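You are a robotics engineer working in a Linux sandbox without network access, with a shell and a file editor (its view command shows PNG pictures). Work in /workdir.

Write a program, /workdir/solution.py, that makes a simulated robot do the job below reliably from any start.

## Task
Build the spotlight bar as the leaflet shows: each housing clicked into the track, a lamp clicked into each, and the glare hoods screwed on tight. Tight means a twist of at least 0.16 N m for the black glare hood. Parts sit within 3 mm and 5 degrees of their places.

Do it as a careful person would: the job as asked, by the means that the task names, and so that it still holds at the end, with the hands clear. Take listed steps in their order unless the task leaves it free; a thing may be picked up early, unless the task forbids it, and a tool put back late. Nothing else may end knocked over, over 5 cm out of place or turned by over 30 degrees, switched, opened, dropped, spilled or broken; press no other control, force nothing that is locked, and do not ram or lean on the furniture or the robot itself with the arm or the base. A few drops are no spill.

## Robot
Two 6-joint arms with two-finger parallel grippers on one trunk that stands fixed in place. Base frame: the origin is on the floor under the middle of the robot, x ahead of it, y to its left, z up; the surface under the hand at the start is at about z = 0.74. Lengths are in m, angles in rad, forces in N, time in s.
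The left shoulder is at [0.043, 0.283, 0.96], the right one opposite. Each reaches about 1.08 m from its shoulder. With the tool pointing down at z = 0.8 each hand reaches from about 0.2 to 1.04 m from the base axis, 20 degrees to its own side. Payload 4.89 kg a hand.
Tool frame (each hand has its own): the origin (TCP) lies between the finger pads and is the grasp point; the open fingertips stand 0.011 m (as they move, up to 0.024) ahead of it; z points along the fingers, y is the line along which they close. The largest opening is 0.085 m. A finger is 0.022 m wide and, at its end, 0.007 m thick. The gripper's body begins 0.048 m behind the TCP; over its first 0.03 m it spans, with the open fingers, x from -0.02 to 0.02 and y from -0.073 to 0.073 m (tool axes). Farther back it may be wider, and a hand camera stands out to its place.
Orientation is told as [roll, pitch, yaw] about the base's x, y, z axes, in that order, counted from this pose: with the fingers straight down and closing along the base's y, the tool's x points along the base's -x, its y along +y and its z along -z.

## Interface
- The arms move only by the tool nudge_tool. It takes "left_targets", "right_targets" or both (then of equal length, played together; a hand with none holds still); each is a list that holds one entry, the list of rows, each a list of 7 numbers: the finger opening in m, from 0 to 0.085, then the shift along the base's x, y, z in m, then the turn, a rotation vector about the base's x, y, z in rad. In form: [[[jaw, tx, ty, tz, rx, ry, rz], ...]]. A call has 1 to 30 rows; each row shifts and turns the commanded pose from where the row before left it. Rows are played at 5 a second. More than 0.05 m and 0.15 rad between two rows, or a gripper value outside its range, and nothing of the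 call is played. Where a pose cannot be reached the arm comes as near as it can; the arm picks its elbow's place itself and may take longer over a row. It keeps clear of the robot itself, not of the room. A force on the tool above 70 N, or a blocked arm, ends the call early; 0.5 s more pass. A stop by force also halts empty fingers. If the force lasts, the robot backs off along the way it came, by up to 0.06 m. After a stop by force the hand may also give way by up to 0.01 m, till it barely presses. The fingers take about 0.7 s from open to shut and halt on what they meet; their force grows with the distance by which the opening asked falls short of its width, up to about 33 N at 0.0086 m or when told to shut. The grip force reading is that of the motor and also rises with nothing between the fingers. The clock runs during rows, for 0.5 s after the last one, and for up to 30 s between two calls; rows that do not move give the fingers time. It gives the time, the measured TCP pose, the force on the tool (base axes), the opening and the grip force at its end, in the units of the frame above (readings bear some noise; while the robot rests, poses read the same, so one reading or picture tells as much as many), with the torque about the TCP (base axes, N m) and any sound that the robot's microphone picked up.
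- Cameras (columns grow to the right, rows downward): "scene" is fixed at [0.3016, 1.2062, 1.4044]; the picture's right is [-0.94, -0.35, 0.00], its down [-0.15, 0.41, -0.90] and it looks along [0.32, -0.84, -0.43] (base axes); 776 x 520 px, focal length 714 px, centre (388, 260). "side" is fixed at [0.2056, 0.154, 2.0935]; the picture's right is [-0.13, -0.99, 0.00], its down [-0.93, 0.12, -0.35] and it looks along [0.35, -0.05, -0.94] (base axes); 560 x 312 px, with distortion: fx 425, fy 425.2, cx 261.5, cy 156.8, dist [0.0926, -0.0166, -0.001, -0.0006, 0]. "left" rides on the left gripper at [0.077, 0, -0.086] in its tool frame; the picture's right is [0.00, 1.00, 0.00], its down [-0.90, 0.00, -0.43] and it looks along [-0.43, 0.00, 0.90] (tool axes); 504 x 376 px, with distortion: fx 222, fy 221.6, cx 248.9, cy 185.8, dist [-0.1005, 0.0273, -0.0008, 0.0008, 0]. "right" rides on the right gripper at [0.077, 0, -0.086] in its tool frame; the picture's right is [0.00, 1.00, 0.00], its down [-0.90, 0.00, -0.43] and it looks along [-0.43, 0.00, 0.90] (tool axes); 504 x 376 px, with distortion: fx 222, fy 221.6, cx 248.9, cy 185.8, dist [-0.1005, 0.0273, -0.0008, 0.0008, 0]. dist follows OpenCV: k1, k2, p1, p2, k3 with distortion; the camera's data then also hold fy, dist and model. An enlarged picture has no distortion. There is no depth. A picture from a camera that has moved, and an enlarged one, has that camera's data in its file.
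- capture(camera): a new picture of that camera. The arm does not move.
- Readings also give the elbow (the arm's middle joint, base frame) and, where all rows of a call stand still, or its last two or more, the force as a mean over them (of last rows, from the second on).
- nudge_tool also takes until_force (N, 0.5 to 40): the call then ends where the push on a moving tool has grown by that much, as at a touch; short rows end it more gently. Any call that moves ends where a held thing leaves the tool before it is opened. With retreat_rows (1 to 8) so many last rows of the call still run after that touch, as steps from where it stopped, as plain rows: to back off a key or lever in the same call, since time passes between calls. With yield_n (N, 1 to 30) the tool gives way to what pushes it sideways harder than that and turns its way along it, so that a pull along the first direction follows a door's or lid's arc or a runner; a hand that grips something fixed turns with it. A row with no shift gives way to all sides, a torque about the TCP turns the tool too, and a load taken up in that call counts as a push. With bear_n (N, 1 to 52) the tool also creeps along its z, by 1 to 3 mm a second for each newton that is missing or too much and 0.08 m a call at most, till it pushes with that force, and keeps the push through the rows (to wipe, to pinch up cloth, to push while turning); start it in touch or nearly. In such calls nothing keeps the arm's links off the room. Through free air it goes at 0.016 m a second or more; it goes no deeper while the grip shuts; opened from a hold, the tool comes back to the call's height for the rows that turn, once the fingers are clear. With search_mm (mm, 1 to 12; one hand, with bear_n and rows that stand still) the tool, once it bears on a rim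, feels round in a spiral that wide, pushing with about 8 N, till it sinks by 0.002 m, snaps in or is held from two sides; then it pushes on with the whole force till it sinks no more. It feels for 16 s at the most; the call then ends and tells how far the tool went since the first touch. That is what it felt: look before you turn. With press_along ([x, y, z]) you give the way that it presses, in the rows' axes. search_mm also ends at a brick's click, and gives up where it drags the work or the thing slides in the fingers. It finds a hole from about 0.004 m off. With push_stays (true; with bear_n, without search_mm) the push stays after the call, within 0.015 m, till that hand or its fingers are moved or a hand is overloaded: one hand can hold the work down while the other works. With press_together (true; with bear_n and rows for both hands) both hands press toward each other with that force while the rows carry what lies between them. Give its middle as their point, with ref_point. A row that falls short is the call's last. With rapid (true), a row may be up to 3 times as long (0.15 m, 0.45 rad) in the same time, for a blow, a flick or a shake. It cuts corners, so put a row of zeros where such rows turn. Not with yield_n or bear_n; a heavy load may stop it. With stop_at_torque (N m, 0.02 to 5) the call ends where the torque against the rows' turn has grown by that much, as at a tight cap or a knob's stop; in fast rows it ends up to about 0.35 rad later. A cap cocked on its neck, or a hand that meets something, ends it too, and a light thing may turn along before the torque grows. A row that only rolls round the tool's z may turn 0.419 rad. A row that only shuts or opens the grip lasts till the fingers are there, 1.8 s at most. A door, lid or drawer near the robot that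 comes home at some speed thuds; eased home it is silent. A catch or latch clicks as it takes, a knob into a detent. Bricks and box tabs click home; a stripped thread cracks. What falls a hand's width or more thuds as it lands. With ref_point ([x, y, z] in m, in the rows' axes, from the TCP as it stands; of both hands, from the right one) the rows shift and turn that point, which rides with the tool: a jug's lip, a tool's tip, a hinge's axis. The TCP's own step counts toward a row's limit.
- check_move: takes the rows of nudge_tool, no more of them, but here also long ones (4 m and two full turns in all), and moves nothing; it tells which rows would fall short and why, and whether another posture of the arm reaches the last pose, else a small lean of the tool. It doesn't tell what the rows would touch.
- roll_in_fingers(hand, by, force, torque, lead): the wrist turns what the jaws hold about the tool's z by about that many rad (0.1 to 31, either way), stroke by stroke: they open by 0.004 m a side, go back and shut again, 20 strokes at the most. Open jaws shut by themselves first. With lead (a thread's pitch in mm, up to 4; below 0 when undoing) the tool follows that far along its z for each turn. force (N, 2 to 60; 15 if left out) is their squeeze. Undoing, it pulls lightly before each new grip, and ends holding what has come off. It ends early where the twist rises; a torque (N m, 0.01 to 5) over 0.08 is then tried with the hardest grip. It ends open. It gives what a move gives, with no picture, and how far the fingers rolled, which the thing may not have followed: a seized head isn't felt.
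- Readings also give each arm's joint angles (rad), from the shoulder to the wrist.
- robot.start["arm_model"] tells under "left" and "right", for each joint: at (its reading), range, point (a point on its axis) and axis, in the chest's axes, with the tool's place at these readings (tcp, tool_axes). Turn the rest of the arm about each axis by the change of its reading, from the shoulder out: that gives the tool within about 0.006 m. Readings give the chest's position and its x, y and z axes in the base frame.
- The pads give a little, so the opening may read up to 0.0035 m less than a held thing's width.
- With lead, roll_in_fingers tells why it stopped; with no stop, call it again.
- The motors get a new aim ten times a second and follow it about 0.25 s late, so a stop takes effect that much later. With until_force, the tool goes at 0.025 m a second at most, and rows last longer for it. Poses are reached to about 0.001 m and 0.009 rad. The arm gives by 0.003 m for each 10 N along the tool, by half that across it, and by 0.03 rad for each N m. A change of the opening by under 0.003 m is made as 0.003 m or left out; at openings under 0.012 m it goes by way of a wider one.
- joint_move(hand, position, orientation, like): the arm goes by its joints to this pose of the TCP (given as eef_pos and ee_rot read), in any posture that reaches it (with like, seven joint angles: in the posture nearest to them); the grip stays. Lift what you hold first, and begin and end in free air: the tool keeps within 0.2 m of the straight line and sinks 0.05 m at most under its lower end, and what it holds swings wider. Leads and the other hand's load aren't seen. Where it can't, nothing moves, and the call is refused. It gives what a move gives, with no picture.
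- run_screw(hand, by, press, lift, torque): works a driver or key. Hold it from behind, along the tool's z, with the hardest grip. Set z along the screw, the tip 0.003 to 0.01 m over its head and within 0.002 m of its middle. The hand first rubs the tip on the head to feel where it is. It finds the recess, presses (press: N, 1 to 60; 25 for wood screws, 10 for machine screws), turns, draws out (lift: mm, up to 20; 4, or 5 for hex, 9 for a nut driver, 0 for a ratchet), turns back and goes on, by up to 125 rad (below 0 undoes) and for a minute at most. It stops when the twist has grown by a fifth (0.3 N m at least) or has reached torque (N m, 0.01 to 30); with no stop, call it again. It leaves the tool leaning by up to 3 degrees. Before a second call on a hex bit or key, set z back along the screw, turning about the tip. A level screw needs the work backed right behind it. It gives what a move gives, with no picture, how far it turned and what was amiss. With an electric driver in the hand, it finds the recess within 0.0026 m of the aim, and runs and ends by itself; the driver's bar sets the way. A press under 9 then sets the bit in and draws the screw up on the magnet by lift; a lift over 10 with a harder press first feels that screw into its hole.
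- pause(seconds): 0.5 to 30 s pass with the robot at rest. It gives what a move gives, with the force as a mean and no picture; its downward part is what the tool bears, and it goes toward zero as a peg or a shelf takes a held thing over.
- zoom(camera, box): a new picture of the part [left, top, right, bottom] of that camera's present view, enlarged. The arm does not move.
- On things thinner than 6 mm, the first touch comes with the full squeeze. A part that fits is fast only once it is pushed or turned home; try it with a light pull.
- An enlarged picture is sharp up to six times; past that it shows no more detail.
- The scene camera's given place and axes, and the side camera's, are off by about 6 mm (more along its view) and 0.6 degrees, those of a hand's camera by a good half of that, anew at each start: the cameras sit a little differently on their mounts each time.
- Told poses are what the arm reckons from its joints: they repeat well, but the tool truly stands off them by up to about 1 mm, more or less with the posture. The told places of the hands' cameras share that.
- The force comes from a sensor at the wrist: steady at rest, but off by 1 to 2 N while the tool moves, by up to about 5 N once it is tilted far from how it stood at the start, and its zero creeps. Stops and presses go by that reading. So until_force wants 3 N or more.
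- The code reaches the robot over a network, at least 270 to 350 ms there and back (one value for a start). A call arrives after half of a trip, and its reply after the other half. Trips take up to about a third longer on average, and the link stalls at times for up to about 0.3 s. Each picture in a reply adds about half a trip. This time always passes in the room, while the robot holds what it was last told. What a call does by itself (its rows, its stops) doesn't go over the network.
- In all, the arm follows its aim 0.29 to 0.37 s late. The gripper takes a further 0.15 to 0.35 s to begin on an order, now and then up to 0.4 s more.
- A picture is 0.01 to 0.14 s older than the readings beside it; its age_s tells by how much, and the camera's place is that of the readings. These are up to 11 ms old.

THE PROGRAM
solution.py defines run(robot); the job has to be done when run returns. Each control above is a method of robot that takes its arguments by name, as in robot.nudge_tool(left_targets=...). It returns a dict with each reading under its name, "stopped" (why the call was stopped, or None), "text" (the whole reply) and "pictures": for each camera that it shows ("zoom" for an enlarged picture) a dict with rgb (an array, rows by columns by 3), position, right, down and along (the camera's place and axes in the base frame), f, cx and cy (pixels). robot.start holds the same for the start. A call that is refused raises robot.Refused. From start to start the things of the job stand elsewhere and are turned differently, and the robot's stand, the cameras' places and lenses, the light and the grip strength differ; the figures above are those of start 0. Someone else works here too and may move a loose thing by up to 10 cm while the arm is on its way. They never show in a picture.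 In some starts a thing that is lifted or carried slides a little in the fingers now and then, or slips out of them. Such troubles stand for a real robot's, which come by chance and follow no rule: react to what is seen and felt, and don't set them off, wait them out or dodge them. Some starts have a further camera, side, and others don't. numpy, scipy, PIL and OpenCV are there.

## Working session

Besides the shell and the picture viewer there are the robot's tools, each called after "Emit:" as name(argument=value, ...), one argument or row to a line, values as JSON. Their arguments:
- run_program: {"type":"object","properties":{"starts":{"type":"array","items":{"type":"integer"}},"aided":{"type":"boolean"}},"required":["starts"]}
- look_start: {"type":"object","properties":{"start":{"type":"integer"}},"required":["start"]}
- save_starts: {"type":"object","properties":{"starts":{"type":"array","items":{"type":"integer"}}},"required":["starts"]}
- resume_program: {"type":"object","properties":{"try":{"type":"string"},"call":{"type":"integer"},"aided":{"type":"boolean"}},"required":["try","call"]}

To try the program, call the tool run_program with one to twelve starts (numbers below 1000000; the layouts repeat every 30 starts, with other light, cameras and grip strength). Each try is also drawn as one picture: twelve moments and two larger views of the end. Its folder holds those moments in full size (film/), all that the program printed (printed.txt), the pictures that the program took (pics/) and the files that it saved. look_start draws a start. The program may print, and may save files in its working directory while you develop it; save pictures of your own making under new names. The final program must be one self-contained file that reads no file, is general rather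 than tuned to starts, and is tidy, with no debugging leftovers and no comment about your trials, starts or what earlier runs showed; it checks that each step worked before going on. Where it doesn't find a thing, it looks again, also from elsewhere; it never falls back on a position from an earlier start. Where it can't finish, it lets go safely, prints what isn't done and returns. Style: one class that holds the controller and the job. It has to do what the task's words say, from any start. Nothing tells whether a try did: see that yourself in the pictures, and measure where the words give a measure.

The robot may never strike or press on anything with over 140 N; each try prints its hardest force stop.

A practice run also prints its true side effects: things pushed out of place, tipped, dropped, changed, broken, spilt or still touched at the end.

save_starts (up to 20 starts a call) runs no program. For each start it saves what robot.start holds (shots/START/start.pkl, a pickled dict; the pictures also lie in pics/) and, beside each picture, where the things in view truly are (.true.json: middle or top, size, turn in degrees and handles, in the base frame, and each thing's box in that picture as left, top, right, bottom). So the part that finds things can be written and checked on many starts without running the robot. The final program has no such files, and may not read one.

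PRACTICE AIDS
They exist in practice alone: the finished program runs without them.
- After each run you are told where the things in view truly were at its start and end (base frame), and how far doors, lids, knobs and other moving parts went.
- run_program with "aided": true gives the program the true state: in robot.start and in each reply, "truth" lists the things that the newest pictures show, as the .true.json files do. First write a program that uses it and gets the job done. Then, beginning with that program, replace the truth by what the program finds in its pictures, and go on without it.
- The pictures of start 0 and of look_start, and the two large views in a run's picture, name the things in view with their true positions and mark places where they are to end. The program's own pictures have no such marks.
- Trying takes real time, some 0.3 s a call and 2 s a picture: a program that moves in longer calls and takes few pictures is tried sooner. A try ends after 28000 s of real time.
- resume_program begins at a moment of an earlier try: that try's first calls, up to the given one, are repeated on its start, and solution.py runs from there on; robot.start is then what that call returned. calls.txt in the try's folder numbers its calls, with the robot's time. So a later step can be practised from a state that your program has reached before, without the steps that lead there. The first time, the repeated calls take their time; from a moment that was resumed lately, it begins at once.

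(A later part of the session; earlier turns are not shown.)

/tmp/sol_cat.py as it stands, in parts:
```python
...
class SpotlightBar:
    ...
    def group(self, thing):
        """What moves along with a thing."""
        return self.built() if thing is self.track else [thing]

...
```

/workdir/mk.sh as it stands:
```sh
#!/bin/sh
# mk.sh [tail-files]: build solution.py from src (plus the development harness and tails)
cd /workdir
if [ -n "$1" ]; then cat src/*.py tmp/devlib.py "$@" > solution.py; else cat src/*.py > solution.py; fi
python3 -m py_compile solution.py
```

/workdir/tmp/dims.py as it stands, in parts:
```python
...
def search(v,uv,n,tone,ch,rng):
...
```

```bash
cd /workdir; ./mk.sh tmp/dev1.py
```

```text
(no output)
```

Emit:
run_program(
  starts=[420,421,422,423,424,425,426,427,428,429,430,431],
)

```text
start 420: the program ran to its end; ended at 939 s after 325 calls; force stops 0; side effects: none; picture: runs/027_start420/film.png
truly, at the start (base frame, m): white lighting track middle [0.756, 0.08, 0.753], turned 79.0 degrees; white spot housing middle [0.505, 0.395, 0.762], turned -166.0 degrees; white spot housing middle [0.876, 0.455, 0.762], turned 162.0 degrees; white spot housing middle [0.639, 0.374, 0.762], turned -135.0 degrees; reflector lamp middle [0.665, -0.221, 0.782], turned -118.0 degrees; reflector lamp middle [0.724, -0.253, 0.782], turned -118.0 degrees; reflector lamp middle [0.784, -0.286, 0.782], turned -118.0 degrees; black glare hood middle [0.767, 0.377, 0.762], turned -146.0 degrees; black glare hood middle [0.58, 0.009, 0.762], turned 132.0 degrees; black glare hood middle [0.622, -0.111, 0.762], turned 90.0 degrees; wooden lamp block middle [0.724, -0.253, 0.757], turned -118.0 degrees; leaflet middle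 [0.988, 0.163, 0.873], turned -89.0 degrees
truly, at the end (base frame, m): white lighting track middle [0.755, 0.08, 0.753], turned 78.0 degrees; white spot housing middle [0.755, 0.08, 0.8], turned 78.0 degrees; white spot housing middle [0.73, -0.042, 0.8], turned 78.0 degrees; white spot housing middle [0.781, 0.203, 0.8], turned 78.0 degrees; reflector lamp middle [0.755, 0.08, 0.844], turned -100.0 degrees; reflector lamp middle [0.781, 0.203, 0.844], turned -100.0 degrees; reflector lamp middle [0.73, -0.042, 0.844], turned -100.0 degrees; black glare hood middle [0.73, -0.042, 0.863], turned -165.0 degrees; black glare hood middle [0.755, 0.08, 0.863], turned 162.0 degrees; black glare hood middle [0.781, 0.203, 0.863], turned 121.0 degrees
fast 9 calls 325 real 1374 | [80] SET DOWN

start 421: the program ran to its end; ended at 937 s after 336 calls; force stops 0; side effects: none; picture: runs/027_start421/film.png
truly, at the start (base frame, m): white lighting track middle [0.72, -0.079, 0.753], turned -85.0 degrees; white spot housing middle [0.591, 0.082, 0.762], turned 35.0 degrees; white spot housing middle [0.927, 0.185, 0.762], turned 21.0 degrees; white spot housing middle [0.807, 0.338, 0.762], turned 135.0 degrees; reflector lamp middle [0.524, -0.401, 0.782], turned -66.0 degrees; reflector lamp middle [0.586, -0.373, 0.782], turned -66.0 degrees; reflector lamp middle [0.648, -0.346, 0.782], turned -66.0 degrees; black glare hood middle [0.834, -0.057, 0.762], turned -160.0 degrees; black glare hood middle [0.56, -0.105, 0.762], turned 98.0 degrees; black glare hood middle [0.502, -0.218, 0.762], turned 14.0 degrees; wooden lamp block middle [0.586, -0.373, 0.757], turned -66.0 degrees
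truly, at the end (base frame, m): white lighting track middle [0.72, -0.079, 0.753], turned -86.0 degrees; white spot housing middle [0.71, 0.045, 0.8], turned 95.0 degrees; white spot housing middle [0.729, -0.204, 0.8], turned 94.0 degrees; white spot housing middle [0.72, -0.079, 0.8], turned 94.0 degrees; reflector lamp middle [0.72, -0.079, 0.844], turned -62.0 degrees; reflector lamp middle [0.71, 0.045, 0.844], turned -31.0 degrees; reflector lamp middle [0.729, -0.204, 0.844], turned -62.0 degrees; black glare hood middle [0.72, -0.079, 0.863], turned -146.0 degrees; black glare hood middle [0.71, 0.045, 0.863], turned 118.0 degrees; black glare hood middle [0.729, -0.204, 0.863], turned 24.0 degrees; wooden lamp block middle [0.586, -0.373, 0.757], turned -66.0 degrees
fast 9 calls 336 real 1381 | [76] SET DOWN | the hood isn't where it was.

start 422: the program ran to its end; ended at 940 s after 322 calls; force stops 0; side effects: none; picture: runs/027_start422/film.png
truly, at the start (base frame, m): white lighting track middle [0.771, 0.018, 0.753], turned -89.0 degrees; white spot housing middle [0.435, 0.209, 0.762], turned -11.0 degrees; white spot housing middle [0.657, 0.297, 0.762], turned -170.0 degrees; white spot housing middle [0.619, 0.06, 0.762], turned -37.0 degrees; reflector lamp middle [0.506, -0.267, 0.782], turned -93.0 degrees; reflector lamp middle [0.574, -0.27, 0.782], turned -93.0 degrees; reflector lamp middle [0.642, -0.274, 0.782], turned -93.0 degrees; black glare hood middle [0.646, -0.101, 0.762], turned -163.0 degrees; black glare hood middle [0.481, 0.045, 0.762], turned -13.0 degrees; black glare hood middle [0.771, -0.322, 0.762], turned -42.0 degrees; wooden lamp block middle [0.574, -0.27, 0.757], turned -93.0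 degrees; leaflet middle [0.949, 0.029, 0.873], turned -91.0 degrees
truly, at the end (base frame, m): white lighting track middle [0.771, 0.019, 0.753], turned -89.0 degrees; white spot housing middle [0.768, 0.144, 0.8], turned 91.0 degrees; white spot housing middle [0.771, 0.019, 0.8], turned 91.0 degrees; white spot housing middle [0.773, -0.106, 0.8], turned 91.0 degrees; reflector lamp middle [0.771, 0.019, 0.844], turned -62.0 degrees; reflector lamp middle [0.773, -0.106, 0.844], turned -94.0 degrees; reflector lamp middle [0.768, 0.144, 0.844], turned -61.0 degrees; black glare hood middle [0.768, 0.144, 0.863], turned -122.0 degrees; black glare hood middle [0.771, 0.019, 0.863], turned 4.0 degrees; black glare hood middle [0.773, -0.106, 0.863], turned -29.0 degrees
fast 9 calls 322 real 1387 | the fingers didn't get the housing.

start 423: the program ran to its end; ended at 858 s after 305 calls; force stops 0; side effects: none; picture: runs/027_start423/film.png
truly, at the start (base frame, m): white lighting track middle [0.518, -0.156, 0.753], turned 180.0 degrees; white spot housing middle [0.724, 0.122, 0.762], turned 64.0 degrees; white spot housing middle [0.653, 0.299, 0.762], turned 59.0 degrees; white spot housing middle [0.51, 0.189, 0.762], turned -6.0 degrees; reflector lamp middle [0.688, -0.353, 0.782], turned -55.0 degrees; reflector lamp middle [0.743, -0.314, 0.782], turned -55.0 degrees; reflector lamp middle [0.799, -0.275, 0.782], turned -55.0 degrees; black glare hood middle [0.56, -0.044, 0.762], turned 132.0 degrees; black glare hood middle [0.572, -0.4, 0.762], turned -9.0 degrees; black glare hood middle [0.676, -0.026, 0.762], turned 154.0 degrees; wooden lamp block middle [0.743, -0.314, 0.757], turned -55.0 degrees
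truly, at the end (base frame, m): white lighting track middle [0.52, -0.156, 0.753], turned 180.0 degrees; white spot housing middle [0.645, -0.156, 0.8], turned 0.0 degrees; white spot housing middle [0.395, -0.156, 0.8], turned 0.0 degrees; white spot housing middle [0.52, -0.156, 0.8], turned 0.0 degrees; reflector lamp middle [0.52, -0.156, 0.844], turned -26.0 degrees; reflector lamp middle [0.645, -0.156, 0.844], turned -55.0 degrees; reflector lamp middle [0.395, -0.156, 0.844], turned -25.0 degrees; black glare hood middle [0.645, -0.156, 0.863], turned 145.0 degrees; black glare hood middle [0.395, -0.156, 0.863], turned 34.0 degrees; black glare hood middle [0.52, -0.156, 0.863], turned 151.0 degrees
fast 9 calls 305 real 1268 | [77] SET DOWN

start 424: the program ran to its end; ended at 864 s after 301 calls; force stops 0; side effects: none; picture: runs/027_start424/film.png
truly, at the start (base frame, m): white lighting track middle [0.68, -0.099, 0.753], turned -88.0 degrees; white spot housing middle [0.432, 0.055, 0.762], turned -167.0 degrees; white spot housing middle [0.807, -0.01, 0.762], turned -180.0 degrees; white spot housing middle [0.498, 0.0, 0.762], turned 138.0 degrees; reflector lamp middle [0.733, -0.419, 0.782], turned -103.0 degrees; reflector lamp middle [0.799, -0.435, 0.782], turned -103.0 degrees; reflector lamp middle [0.866, -0.45, 0.782], turned -103.0 degrees; black glare hood middle [0.526, -0.207, 0.762], turned 118.0 degrees; black glare hood middle [0.789, -0.255, 0.762], turned 154.0 degrees; black glare hood middle [0.8, -0.159, 0.762], turned 166.0 degrees; leaflet middle [0.963, -0.076, 0.873], turned -90.0 degrees
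truly, at the end (base frame, m): white lighting track middle [0.681, -0.098, 0.753], turned -88.0 degrees; white spot housing middle [0.686, -0.223, 0.8], turned 93.0 degrees; white spot housing middle [0.676, 0.027, 0.8], turned 92.0 degrees; white spot housing middle [0.681, -0.098, 0.8], turned 92.0 degrees; reflector lamp middle [0.686, -0.223, 0.844], turned -101.0 degrees; reflector lamp middle [0.681, -0.098, 0.844], turned -101.0 degrees; reflector lamp middle [0.676, 0.027, 0.844], turned -70.0 degrees; black glare hood middle [0.681, -0.098, 0.863], turned 132.0 degrees; black glare hood middle [0.676, 0.027, 0.863], turned 176.0 degrees; black glare hood middle [0.686, -0.223, 0.863], turned 168.0 degrees
fast 9 calls 301 real 1290 |

start 425: the program ran to its end; ended at 903 s after 308 calls; force stops 0; side effects: none; picture: runs/027_start425/film.png
truly, at the start (base frame, m): white lighting track middle [0.673, -0.051, 0.753], turned -88.0 degrees; white spot housing middle [0.389, 0.265, 0.762], turned 176.0 degrees; white spot housing middle [0.733, 0.246, 0.762], turned 118.0 degrees; white spot housing middle [0.817, 0.101, 0.762], turned 138.0 degrees; reflector lamp middle [0.557, -0.323, 0.782], turned -97.0 degrees; reflector lamp middle [0.624, -0.332, 0.782], turned -97.0 degrees; reflector lamp middle [0.692, -0.34, 0.782], turned -97.0 degrees; black glare hood middle [0.552, 0.208, 0.762], turned -62.0 degrees; black glare hood middle [0.506, -0.074, 0.762], turned 101.0 degrees; black glare hood middle [0.778, -0.014, 0.762], turned -47.0 degrees; wooden lamp block middle [0.624, -0.332, 0.757], turned -97.0 degrees
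truly, at the end (base frame, m): white lighting track middle [0.674, -0.051, 0.753], turned -88.0 degrees; white spot housing middle [0.674, -0.051, 0.8], turned 92.0 degrees; white spot housing middle [0.669, 0.074, 0.8], turned 92.0 degrees; white spot housing middle [0.678, -0.175, 0.8], turned 92.0 degrees; reflector lamp middle [0.669, 0.074, 0.844], turned -66.0 degrees; reflector lamp middle [0.678, -0.175, 0.844], turned -96.0 degrees; reflector lamp middle [0.674, -0.051, 0.844], turned -65.0 degrees; black glare hood middle [0.669, 0.074, 0.863], turned -58.0 degrees; black glare hood middle [0.674, -0.051, 0.863], turned 133.0 degrees; black glare hood middle [0.678, -0.175, 0.863], turned -91.0 degrees
fast 9 calls 308 real 1345 | [76] SET DOWN

start 426: the program ran to its end; ended at 969 s after 324 calls; force stops 0; side effects: none; picture: runs/027_start426/film.png
truly, at the start (base frame, m): white lighting track middle [0.751, 0.015, 0.753], turned -84.0 degrees; white spot housing middle [0.561, 0.093, 0.762], turned -72.0 degrees; white spot housing middle [0.81, 0.293, 0.762], turned -72.0 degrees; white spot housing middle [0.741, 0.43, 0.762], turned 58.0 degrees; reflector lamp middle [0.666, -0.282, 0.782], turned -92.0 degrees; reflector lamp middle [0.734, -0.284, 0.782], turned -92.0 degrees; reflector lamp middle [0.802, -0.286, 0.782], turned -92.0 degrees; black glare hood middle [0.498, 0.35, 0.762], turned 167.0 degrees; black glare hood middle [0.578, 0.286, 0.762], turned -137.0 degrees; black glare hood middle [0.568, -0.241, 0.762], turned -123.0 degrees; wooden lamp block middle [0.734, -0.284, 0.757], turned -92.0 degrees
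truly, at the end (base frame, m): white lighting track middle [0.751, 0.015, 0.753], turned -84.0 degrees; white spot housing middle [0.751, 0.015, 0.8], turned 97.0 degrees; white spot housing middle [0.765, -0.109, 0.8], turned 96.0 degrees; white spot housing middle [0.738, 0.14, 0.8], turned 96.0 degrees; reflector lamp middle [0.738, 0.14, 0.844], turned -54.0 degrees; reflector lamp middle [0.751, 0.015, 0.844], turned -56.0 degrees; reflector lamp middle [0.765, -0.109, 0.844], turned -85.0 degrees; black glare hood middle [0.751, 0.015, 0.863], turned 155.0 degrees; black glare hood middle [0.738, 0.14, 0.863], turned -138.0 degrees; black glare hood middle [0.765, -0.109, 0.863], turned -104.0 degrees
fast 9 calls 324 real 1412 | the hood isn't where it was.

start 427: the program ran to its end; ended at 1060 s after 364 calls; force stops 0; side effects: none; picture: runs/027_start427/film.png
truly, at the start (base frame, m): white lighting track middle [0.657, -0.144, 0.753], turned -2.0 degrees; white spot housing middle [0.845, -0.005, 0.762], turned -146.0 degrees; white spot housing middle [0.776, 0.11, 0.762], turned 91.0 degrees; white spot housing middle [0.868, 0.256, 0.762], turned -116.0 degrees; reflector lamp middle [0.763, -0.316, 0.782], turned -84.0 degrees; reflector lamp middle [0.831, -0.308, 0.782], turned -84.0 degrees; reflector lamp middle [0.898, -0.301, 0.782], turned -84.0 degrees; black glare hood middle [0.577, 0.145, 0.762], turned 74.0 degrees; black glare hood middle [0.581, -0.007, 0.762], turned 11.0 degrees; black glare hood middle [0.715, 0.007, 0.762], turned -130.0 degrees; wooden lamp block middle [0.831, -0.308, 0.757], turned -84.0 degrees
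truly, at the end (base frame, m): white lighting track middle [0.658, -0.144, 0.753], turned -2.0 degrees; white spot housing middle [0.658, -0.144, 0.8], turned -2.0 degrees; white spot housing middle [0.783, -0.149, 0.8], turned -2.0 degrees; white spot housing middle [0.533, -0.14, 0.8], turned -3.0 degrees; reflector lamp middle [0.658, -0.144, 0.844], turned -85.0 degrees; reflector lamp middle [0.783, -0.149, 0.844], turned -82.0 degrees; reflector lamp middle [0.533, -0.14, 0.844], turned -53.0 degrees; black glare hood middle [0.533, -0.14, 0.863], turned 69.0 degrees; black glare hood middle [0.658, -0.144, 0.863], turned 7.0 degrees; black glare hood middle [0.783, -0.149, 0.863], turned -143.0 degrees
fast 9 calls 364 real 1566 | the housing has slipped out of the fingers. | [134] SET DOWN

start 428: the program ran to its end; ended at 896 s after 307 calls; force stops 0; side effects: none; picture: runs/027_start428/film.png
truly, at the start (base frame, m): white lighting track middle [0.659, -0.069, 0.753], turned -89.0 degrees; white spot housing middle [0.785, 0.242, 0.762], turned 28.0 degrees; white spot housing middle [0.644, 0.379, 0.762], turned -81.0 degrees; white spot housing middle [0.761, 0.016, 0.762], turned 180.0 degrees; reflector lamp middle [0.635, -0.327, 0.782], turned -100.0 degrees; reflector lamp middle [0.702, -0.34, 0.782], turned -100.0 degrees; reflector lamp middle [0.769, -0.352, 0.782], turned -100.0 degrees; black glare hood middle [0.471, 0.34, 0.762], turned -58.0 degrees; black glare hood middle [0.772, -0.206, 0.762], turned 110.0 degrees; black glare hood middle [0.524, -0.335, 0.762], turned 116.0 degrees; wooden lamp block middle [0.702, -0.34, 0.757], turned -100.0 degrees
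truly, at the end (base frame, m): white lighting track middle [0.659, -0.068, 0.753], turned -89.0 degrees; white spot housing middle [0.659, -0.068, 0.8], turned 91.0 degrees; white spot housing middle [0.661, -0.193, 0.8], turned 91.0 degrees; white spot housing middle [0.657, 0.057, 0.8], turned 91.0 degrees; reflector lamp middle [0.657, 0.057, 0.844], turned -70.0 degrees; reflector lamp middle [0.661, -0.193, 0.844], turned -99.0 degrees; reflector lamp middle [0.659, -0.068, 0.844], turned -70.0 degrees; black glare hood middle [0.657, 0.057, 0.863], turned -67.0 degrees; black glare hood middle [0.661, -0.193, 0.863], turned 96.0 degrees; black glare hood middle [0.659, -0.068, 0.863], turned 168.0 degrees
fast 9 calls 307 real 1329 |

start 429: the program ran to its end; ended at 863 s after 305 calls; force stops 0; side effects: none; picture: runs/027_start429/film.png
truly, at the start (base frame, m): white lighting track middle [0.729, -0.052, 0.753], turned -111.0 degrees; white spot housing middle [0.528, 0.202, 0.762], turned 169.0 degrees; white spot housing middle [0.63, 0.328, 0.762], turned -109.0 degrees; white spot housing middle [0.47, 0.073, 0.762], turned -5.0 degrees; reflector lamp middle [0.608, -0.325, 0.782], turned -105.0 degrees; reflector lamp middle [0.674, -0.342, 0.782], turned -105.0 degrees; reflector lamp middle [0.739, -0.36, 0.782], turned -105.0 degrees; black glare hood middle [0.566, -0.139, 0.762], turned 84.0 degrees; black glare hood middle [0.489, -0.079, 0.762], turned -39.0 degrees; black glare hood middle [0.432, -0.201, 0.762], turned -55.0 degrees; wooden lamp block middle [0.674, -0.342, 0.757], turned -105.0 degrees; leaflet middle [0.96, -0.01, 0.873], turned -91.0 degrees
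truly, at the end (base frame, m): white lighting track middle [0.729, -0.052, 0.753], turned -111.0 degrees; white spot housing middle [0.772, 0.065, 0.8], turned 69.0 degrees; white spot housing middle [0.729, -0.052, 0.8], turned 69.0 degrees; white spot housing middle [0.685, -0.169, 0.8], turned 70.0 degrees; reflector lamp middle [0.685, -0.169, 0.844], turned -94.0 degrees; reflector lamp middle [0.729, -0.052, 0.844], turned -95.0 degrees; reflector lamp middle [0.772, 0.065, 0.844], turned -95.0 degrees; black glare hood middle [0.729, -0.052, 0.863], turned 111.0 degrees; black glare hood middle [0.685, -0.169, 0.863], turned -59.0 degrees; black glare hood middle [0.772, 0.065, 0.863], turned -5.0 degrees
fast 9 calls 305 real 1282 |

start 430: the program ran to its end; ended at 938 s after 357 calls; force stops 0; side effects: none; picture: runs/027_start430/film.png
truly, at the start (base frame, m): white lighting track middle [0.86, -0.102, 0.753], turned -99.0 degrees; white spot housing middle [0.48, 0.18, 0.762], turned -124.0 degrees; white spot housing middle [0.686, 0.34, 0.762], turned -41.0 degrees; white spot housing middle [0.937, 0.255, 0.762], turned -37.0 degrees; reflector lamp middle [0.652, -0.399, 0.782], turned -80.0 degrees; reflector lamp middle [0.719, -0.387, 0.782], turned -80.0 degrees; reflector lamp middle [0.787, -0.376, 0.782], turned -80.0 degrees; black glare hood middle [0.665, -0.043, 0.762], turned 80.0 degrees; black glare hood middle [0.72, -0.187, 0.762], turned -174.0 degrees; black glare hood middle [0.583, -0.012, 0.762], turned -3.0 degrees; wooden lamp block middle [0.719, -0.387, 0.757], turned -80.0 degrees
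truly, at the end (base frame, m): white lighting track middle [0.859, -0.101, 0.753], turned -99.0 degrees; white spot housing middle [0.84, -0.225, 0.8], turned 81.0 degrees; white spot housing middle [0.859, -0.101, 0.8], turned 81.0 degrees; white spot housing middle [0.879, 0.022, 0.8], turned 81.0 degrees; reflector lamp middle [0.879, 0.022, 0.844], turned -58.0 degrees; reflector lamp middle [0.859, -0.101, 0.844], turned -59.0 degrees; reflector lamp middle [0.84, -0.225, 0.844], turned -88.0 degrees; black glare hood middle [0.859, -0.101, 0.863], turned 79.0 degrees; black glare hood middle [0.879, 0.022, 0.863], turned -132.0 degrees; black glare hood middle [0.84, -0.225, 0.863], turned -35.0 degrees
fast 9 calls 357 real 1377 |

start 431: the program ran to its end; ended at 876 s after 302 calls; force stops 0; side effects: none; picture: runs/027_start431/film.png
truly, at the start (base frame, m): white lighting track middle [0.774, 0.119, 0.753], turned 94.0 degrees; white spot housing middle [0.496, 0.27, 0.762], turned -5.0 degrees; white spot housing middle [0.621, 0.3, 0.762], turned 92.0 degrees; white spot housing middle [0.646, 0.461, 0.762], turned 106.0 degrees; reflector lamp middle [0.721, -0.287, 0.782], turned -100.0 degrees; reflector lamp middle [0.788, -0.298, 0.782], turned -100.0 degrees; reflector lamp middle [0.855, -0.309, 0.782], turned -100.0 degrees; black glare hood middle [0.614, 0.122, 0.762], turned -71.0 degrees; black glare hood middle [0.555, -0.159, 0.762], turned -144.0 degrees; black glare hood middle [0.657, 0.196, 0.762], turned 91.0 degrees; wooden lamp block middle [0.788, -0.298, 0.757], turned -100.0 degrees
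truly, at the end (base frame, m): white lighting track middle [0.774, 0.12, 0.753], turned 94.0 degrees; white spot housing middle [0.783, -0.005, 0.8], turned 94.0 degrees; white spot housing middle [0.766, 0.245, 0.8], turned 94.0 degrees; white spot housing middle [0.774, 0.12, 0.8], turned 94.0 degrees; reflector lamp middle [0.783, -0.005, 0.844], turned -66.0 degrees; reflector lamp middle [0.774, 0.12, 0.844], turned -67.0 degrees; reflector lamp middle [0.766, 0.245, 0.844], turned -64.0 degrees; black glare hood middle [0.783, -0.005, 0.863], turned -81.0 degrees; black glare hood middle [0.774, 0.12, 0.863], turned -133.0 degrees; black glare hood middle [0.766, 0.245, 0.863], turned 106.0 degrees
fast 9 calls 302 real 1295 |
```

```bash
cd /workdir; cat > tmp/tw.py <<'EOF'
import sys,glob,re
for f in sorted(glob.glob(f'/workdir/runs/{sys.argv[1]}*/log.txt')):
    L=open(f).read().splitlines(); out=[]; cur=None
    for l in L:
        if 'TIGHTEN' in l: cur=[]; out.append(cur)
        if m:=re.search(r'roll (\S+) total (\S+) twist (\S+)',l): cur.append((float(m.group(2)),float(m.group(3))))
    print(f[-11:-8],' | '.join(f'{c[-1][0]:.1f} '+' '.join(f'{t:.2f}' for _,t in c[-4:]) for c in out if c))
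EOF
python3 tmp/tw.py 027; grep -n -B6 -A8 "didn't get" runs/027_start422/log.txt | cut -c1-260
```

```text
420 18.6 0.12 0.16 0.20 0.22 | 18.6 0.11 0.16 0.19 0.23 | 18.7 0.17 0.19 0.22 0.24
421 18.6 0.11 0.16 0.18 0.21 | 18.7 0.14 0.17 0.19 0.23 | 18.7 0.14 0.17 0.18 0.23
422 18.7 0.12 0.16 0.19 0.22 | 18.7 0.13 0.17 0.21 0.25 | 18.7 -0.14 0.19 0.21 0.24
423 18.7 -0.14 0.16 0.20 0.26 | 18.7 0.10 0.16 0.18 0.23 | 18.6 0.11 0.14 0.17 0.20
424 18.7 0.15 0.17 0.21 0.24 | 18.7 0.15 0.20 0.23 0.25 | 18.7 0.12 0.15 0.20 0.23
425 18.6 -0.14 0.16 0.18 0.23 | 18.6 -0.13 0.17 0.20 0.25 | 18.7 0.18 0.20 0.21 0.24
426 18.7 0.17 0.20 0.23 0.26 | 18.7 0.14 0.18 0.19 0.25 | 18.7 0.17 0.20 0.22 0.26
427 18.7 0.15 0.23 0.21 0.27 | 18.7 0.17 0.21 0.24 0.27 | 18.7 0.04 -0.17 0.22 0.26
428 18.7 0.16 0.20 0.22 0.27 | 18.7 0.14 0.18 0.20 0.24 | 18.7 0.18 0.21 0.24 0.28
429 18.7 0.15 0.19 0.22 0.24 | 18.7 0.16 0.21 0.22 0.26 | 18.7 0.14 0.18 0.22 0.25
430 18.7 0.15 0.21 0.21 0.26 | 18.7 0.17 0.19 0.23 0.26 | 18.7 0.03 -0.17 0.24 0.26
431 18.7 0.11 0.17 0.20 0.23 | 18.7 0.14 0.18 0.21 0.24 | 18.6 0.14 0.18 0.21 0.24
11-[52] left 1.3 [-0.2  1.   0.7]
12-[53] press True 1 [-4.4  3.9 25.4]
13-[55] PICK housing left 0.79 [0.6532 0.3162 0.7671] 0.063
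14-[57] sight housing [0.96] [0.6571 0.2971 0.7625] 90
15-[57] sight housing [0.96] [0.6571 0.2971 0.7627] 90
16-[60] RECOVER
17:Looking again, since the fingers didn't get the housing.
18-[78] fallen housing [0.7615 0.3225 0.7642] tilt 89 False False 0.84 any
19-[78] stock True table 0.7405 trac[0.77, 0.019, 0.753] leaf[0.862, 0.031, 0.762] hous[0.618, 0.06, 0.762] hood[0.646, -0.101, 0.762] hood[0.771, -0.322, 0.762] hood[0.481, 0.045, 0.762] lamp[0.505, -0.266, 0.782] lamp[0.641, -0.273, 0.782] lamp[0.573, -0.269
20-[78] PICK housing left 0.79 [0.7555 0.3406 0.7697] 0.063
21-[81] sight housing [0.95] [0.7617 0.3228 0.764 ] 89
22-[81] sight housing [0.95] [0.7617 0.3228 0.7638] 89
23-[87] load housing [-0.  -0.1 -0.5] [-0.002  0.003 -0.016] [0.96]
24-[88] bar [-0.2 -0.4 -0. ] 0.0035 share 0.85
25-[89] bar [-0.1 -0.1 -0.2] -0.0014 share 0.99
```

View /workdir/runs/027_start422/film.png

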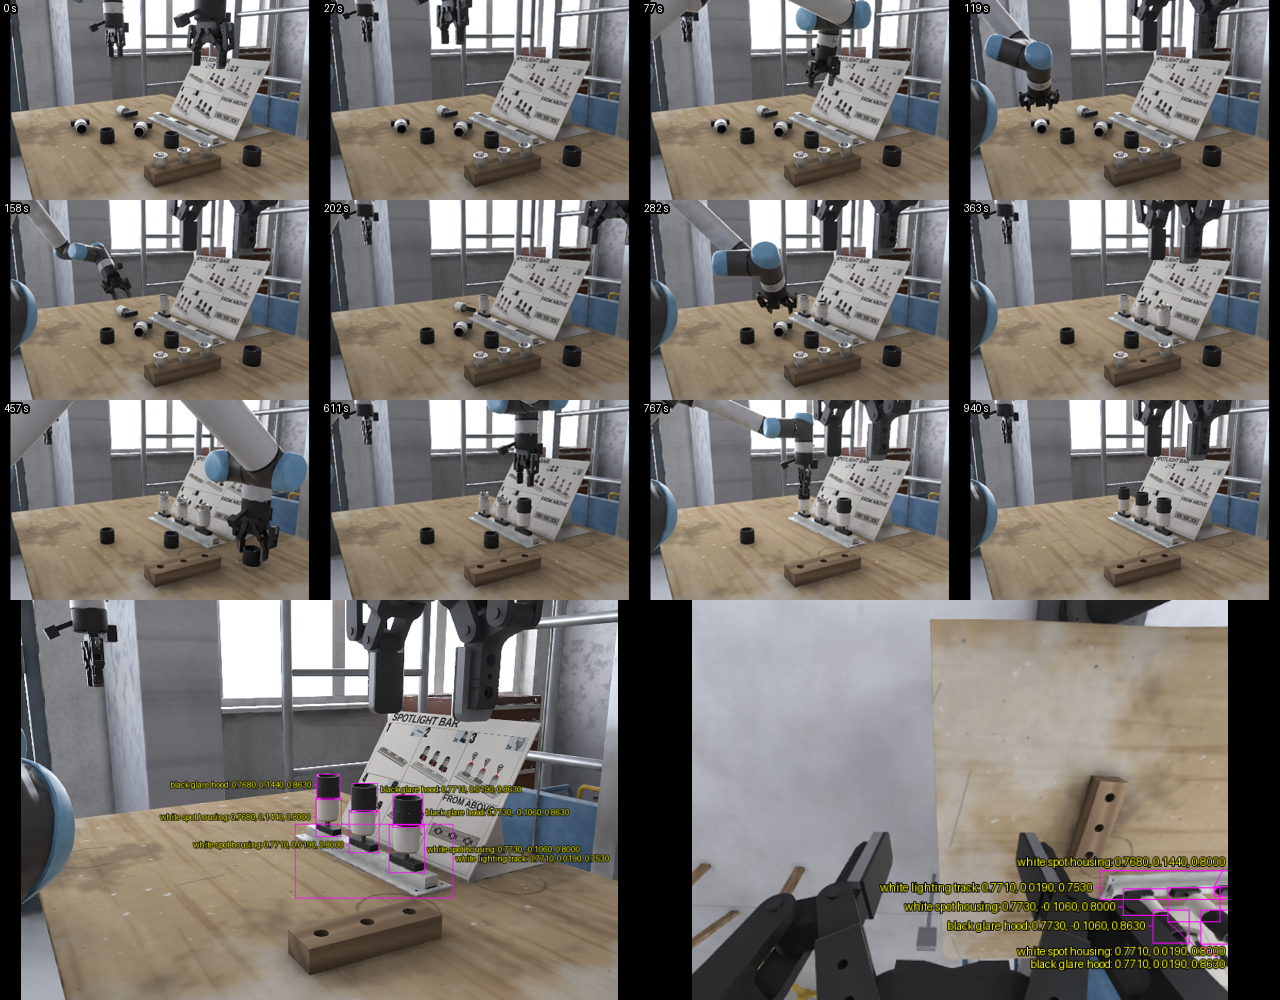

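```bash
cd /workdir; sed -n 55,62p runs/027_start422/tap.txt | cut -c1-250; echo; grep -n -B8 -A12 "slipped" runs/027_start427/log.txt | cut -c1-200; ls runs/027_start422; python3 - <<'EOF'
import re,glob
for f in sorted(glob.glob('/workdir/runs/027*/tap.txt')):
    F=[]
    for l in open(f):
        m=re.search(r' F(\[.*?\])',l) or re.search(r' f(\[.*?\])',l)
        if m: F.append((round(sum(x*x for x in eval(m.group(1)))**.5),l.split()[0]))
    print(f[-11:-8],sorted(F)[-3:])
EOF
```

```text
55 t=151.5 nudge_tool left {'rows': (6, 0.059, [0.0, 0.0, 0.07, 0.0, 0.0, 0.0])} -> p[0.7631, 0.1432, 0.8753] r[0.004, -0.794, 0.021] F[0.1, 0.3, 0.1] T[-0.05, 0.05, -0.04] w0.0592 g0.1 stop=None []
56 t=158.2 nudge_tool left {'rows': (28, 0.063, [-0.1099, 0.173, -0.0382, -1.5493, 1.2543, 0.9622])} -> p[0.653, 0.3159, 0.8368] r[-0.004, 0.812, 1.743] F[0.1, 3.1, 1.2] T[-0.15, 0.03, -0.11] w0.0633 g0.1 stop=None []
57 capture left
58 t=160.8 nudge_tool left {'until_force': 8, 'rows': (3, 0.063, [0.0009, 0.0001, -0.019, 0.0281, 0.0077, -0.0054])} -> p[0.6538, 0.3157, 0.8186] r[-0.002, 0.789, 1.745] F[-0.1, 3.3, 1.5] T[-0.13, -0.02, -0.09] w0.0633 g0.0 stop=None []
59 t=164.8 nudge_tool left {'until_force': 5, 'rows': (15, 0.063, [0.0, 0.0, -0.0508, 0.0, 0.0, 0.0])} -> p[0.654, 0.3159, 0.7672] r[0.0, 0.789, 1.745] F[-0.1, 3.4, 1.1] T[-0.19, -0.02, -0.08] w0.0633 g0.2 stop=None []
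60 t=166.5 nudge_tool left {'rows': (1, 0.034, [0.0, 0.0, 0.0, 0.0, 0.0, 0.0])} -> p[0.654, 0.316, 0.7673] r[-0.002, 0.789, 1.745] F[0.1, 3.5, 1.1] T[-0.21, 0.02, -0.11] w0.034 g0.1 stop=None []
61 t=168.6 nudge_tool left {'rows': (6, 0.034, [0.0, 0.0, 0.07, 0.0, 0.0, 0.0])} -> p[0.6537, 0.316, 0.8375] r[-0.002, 0.789, 1.745] F[0.0, 2.7, 0.8] T[-0.15, -0.01, -0.12] w0.034 g0.0 stop=None []
62 t=174.0 nudge_tool left {'rows': (22, 0.034, [-0.1537, 0.084, 0.243, 0.891, -0.5048, -1.5706])} -> p[0.5003, 0.4, 1.0806] r[0.004, -0.009, 0.002] F[-0.2, -0.1, -0.5] T[0.03, -0.05, -0.01] w0.034 g0.1 stop=None []

3-[58] calibrate right True 0.7401322155352485
4-[69] calibrate left True 0.7403635439592706
5-[69] stock True table 0.7404 trac[0.656, -0.143, 0.753] leaf[0.977, 0.044, 0.762] hous[0.777, 0.11, 0.763] hous[0.868, 0.255, 0.762] hous[0.844, -0.004, 0.763] hood[0.577, 0.144, 0.762] hood[0.716, 
6-[69] PICK housing left 0.79 [0.8511 0.2641 0.7674] 0.063
7-[72] sight housing [0.99] [0.8686 0.2561 0.7626] 90
8-[72] sight housing [0.8, 0.92] [0.7752 0.1082 0.761 ] 90
9-[72] sight housing [0.99] [0.8686 0.2561 0.7627] 90
10-[76] RECOVER
11:Looking again, since the housing has slipped out of the fingers.
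12-[94] fallen housing [0.8508 0.2537 0.7628] tilt 90 False False 0.92 any
13-[94] stock True table 0.7404 trac[0.656, -0.143, 0.753] leaf[0.978, 0.045, 0.762] hous[0.777, 0.11, 0.761] hous[0.844, -0.005, 0.763] hood[0.577, 0.144, 0.762] hood[0.716, 0.007, 0.762] hood[0.582,
14-[94] PICK housing left 0.79 [0.8337 0.2626 0.7679] 0.063
15-[97] sight housing [0.99] [0.8517 0.2536 0.7629] 90
16-[97] sight housing [0.95] [0.7765 0.1092 0.7613] 89
17-[97] sight housing [0.99] [0.8517 0.2537 0.763 ] 90
18-[104] load housing [-0.3  0.4 -0.2] [ 0.002 -0.001 -0.001] [1.0]
19-[105] bar [ 1.5 -0.4 -0.4] -0.0019 share 0.97
20-[106] bar [-0.2  0.2  0.1] -0.0001 share 0.99
21-[108] left 1.4 [ 0.6 -0.1 -0.4]
22-[109] press True 1 [-1.7  0.3 25.7]
23-[111] PICK housing left 0.79 [0.8335 0.0112 0.768 ] 0.063
calls.txt
ck_109.pkl
ck_125.pkl
ck_141.pkl
ck_157.pkl
ck_172.pkl
ck_212.pkl
ck_227.pkl
ck_267.pkl
ck_282.pkl
ck_321.pkl
ck_39.pkl
ck_55.pkl
ck_60_r.pkl
ck_78.pkl
ck_94.pkl
ck_s18.pkl
ck_s39.pkl
ck_s78.pkl
ck_v102.pkl
ck_v103.pkl
ck_v104.pkl
ck_v112.pkl
ck_v118.pkl
ck_v119.pkl
ck_v12.pkl
ck_v120.pkl
ck_v128.pkl
ck_v134.pkl
ck_v135.pkl
ck_v136.pkl
ck_v14.pkl
ck_v144.pkl
ck_v150.pkl
ck_v151.pkl
ck_v152.pkl
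ck_v159.pkl
ck_v16.pkl
ck_v165.pkl
ck_v166.pkl
ck_v167.pkl
ck_v174.pkl
ck_v18.pkl
ck_v20.pkl
ck_v215.pkl
ck_v22.pkl
ck_v221.pkl
ck_v222.pkl
ck_v223.pkl
ck_v229.pkl
ck_v24.pkl
ck_v26.pkl
ck_v269.pkl
ck_v275.pkl
ck_v276.pkl
ck_v277.pkl
ck_v28.pkl
ck_v284.pkl
ck_v3.pkl
ck_v31.pkl
ck_v33.pkl
ck_v35.pkl
ck_v37.pkl
ck_v39.pkl
ck_v41.pkl
ck_v47.pkl
ck_v48.pkl
ck_v49.pkl
ck_v5.pkl
ck_v57.pkl
ck_v63.pkl
ck_v65.pkl
ck_v67.pkl
ck_v69.pkl
ck_v7.pkl
ck_v72.pkl
ck_v74.pkl
ck_v76.pkl
ck_v78.pkl
ck_v81.pkl
ck_v87.pkl
ck_v88.pkl
ck_v89.pkl
ck_v9.pkl
ck_v96.pkl
film
film.png
log.txt
pics
printed.txt
solution.py
tap.txt
things_18.pkl
things_39.pkl
things_78.pkl
420 [(27, '150'), (28, '117'), (28, '134')]
421 [(27, '146'), (28, '114'), (28, '97')]
422 [(28, '123'), (29, '139'), (29, '155')]
423 [(28, '52'), (28, '94'), (30, '125')]
424 [(29, '101'), (29, '118'), (29, '133')]
425 [(26, '67'), (26, '94'), (28, '110')]
426 [(28, '103'), (28, '135'), (29, '118')]
427 [(27, '199'), (29, '183'), (30, '168')]
428 [(28, '72'), (29, '104'), (30, '135')]
429 [(28, '104'), (28, '119'), (29, '134')]
430 [(28, '117'), (28, '69'), (29, '133')]
431 [(28, '115'), (28, '131'), (29, '100')]
```

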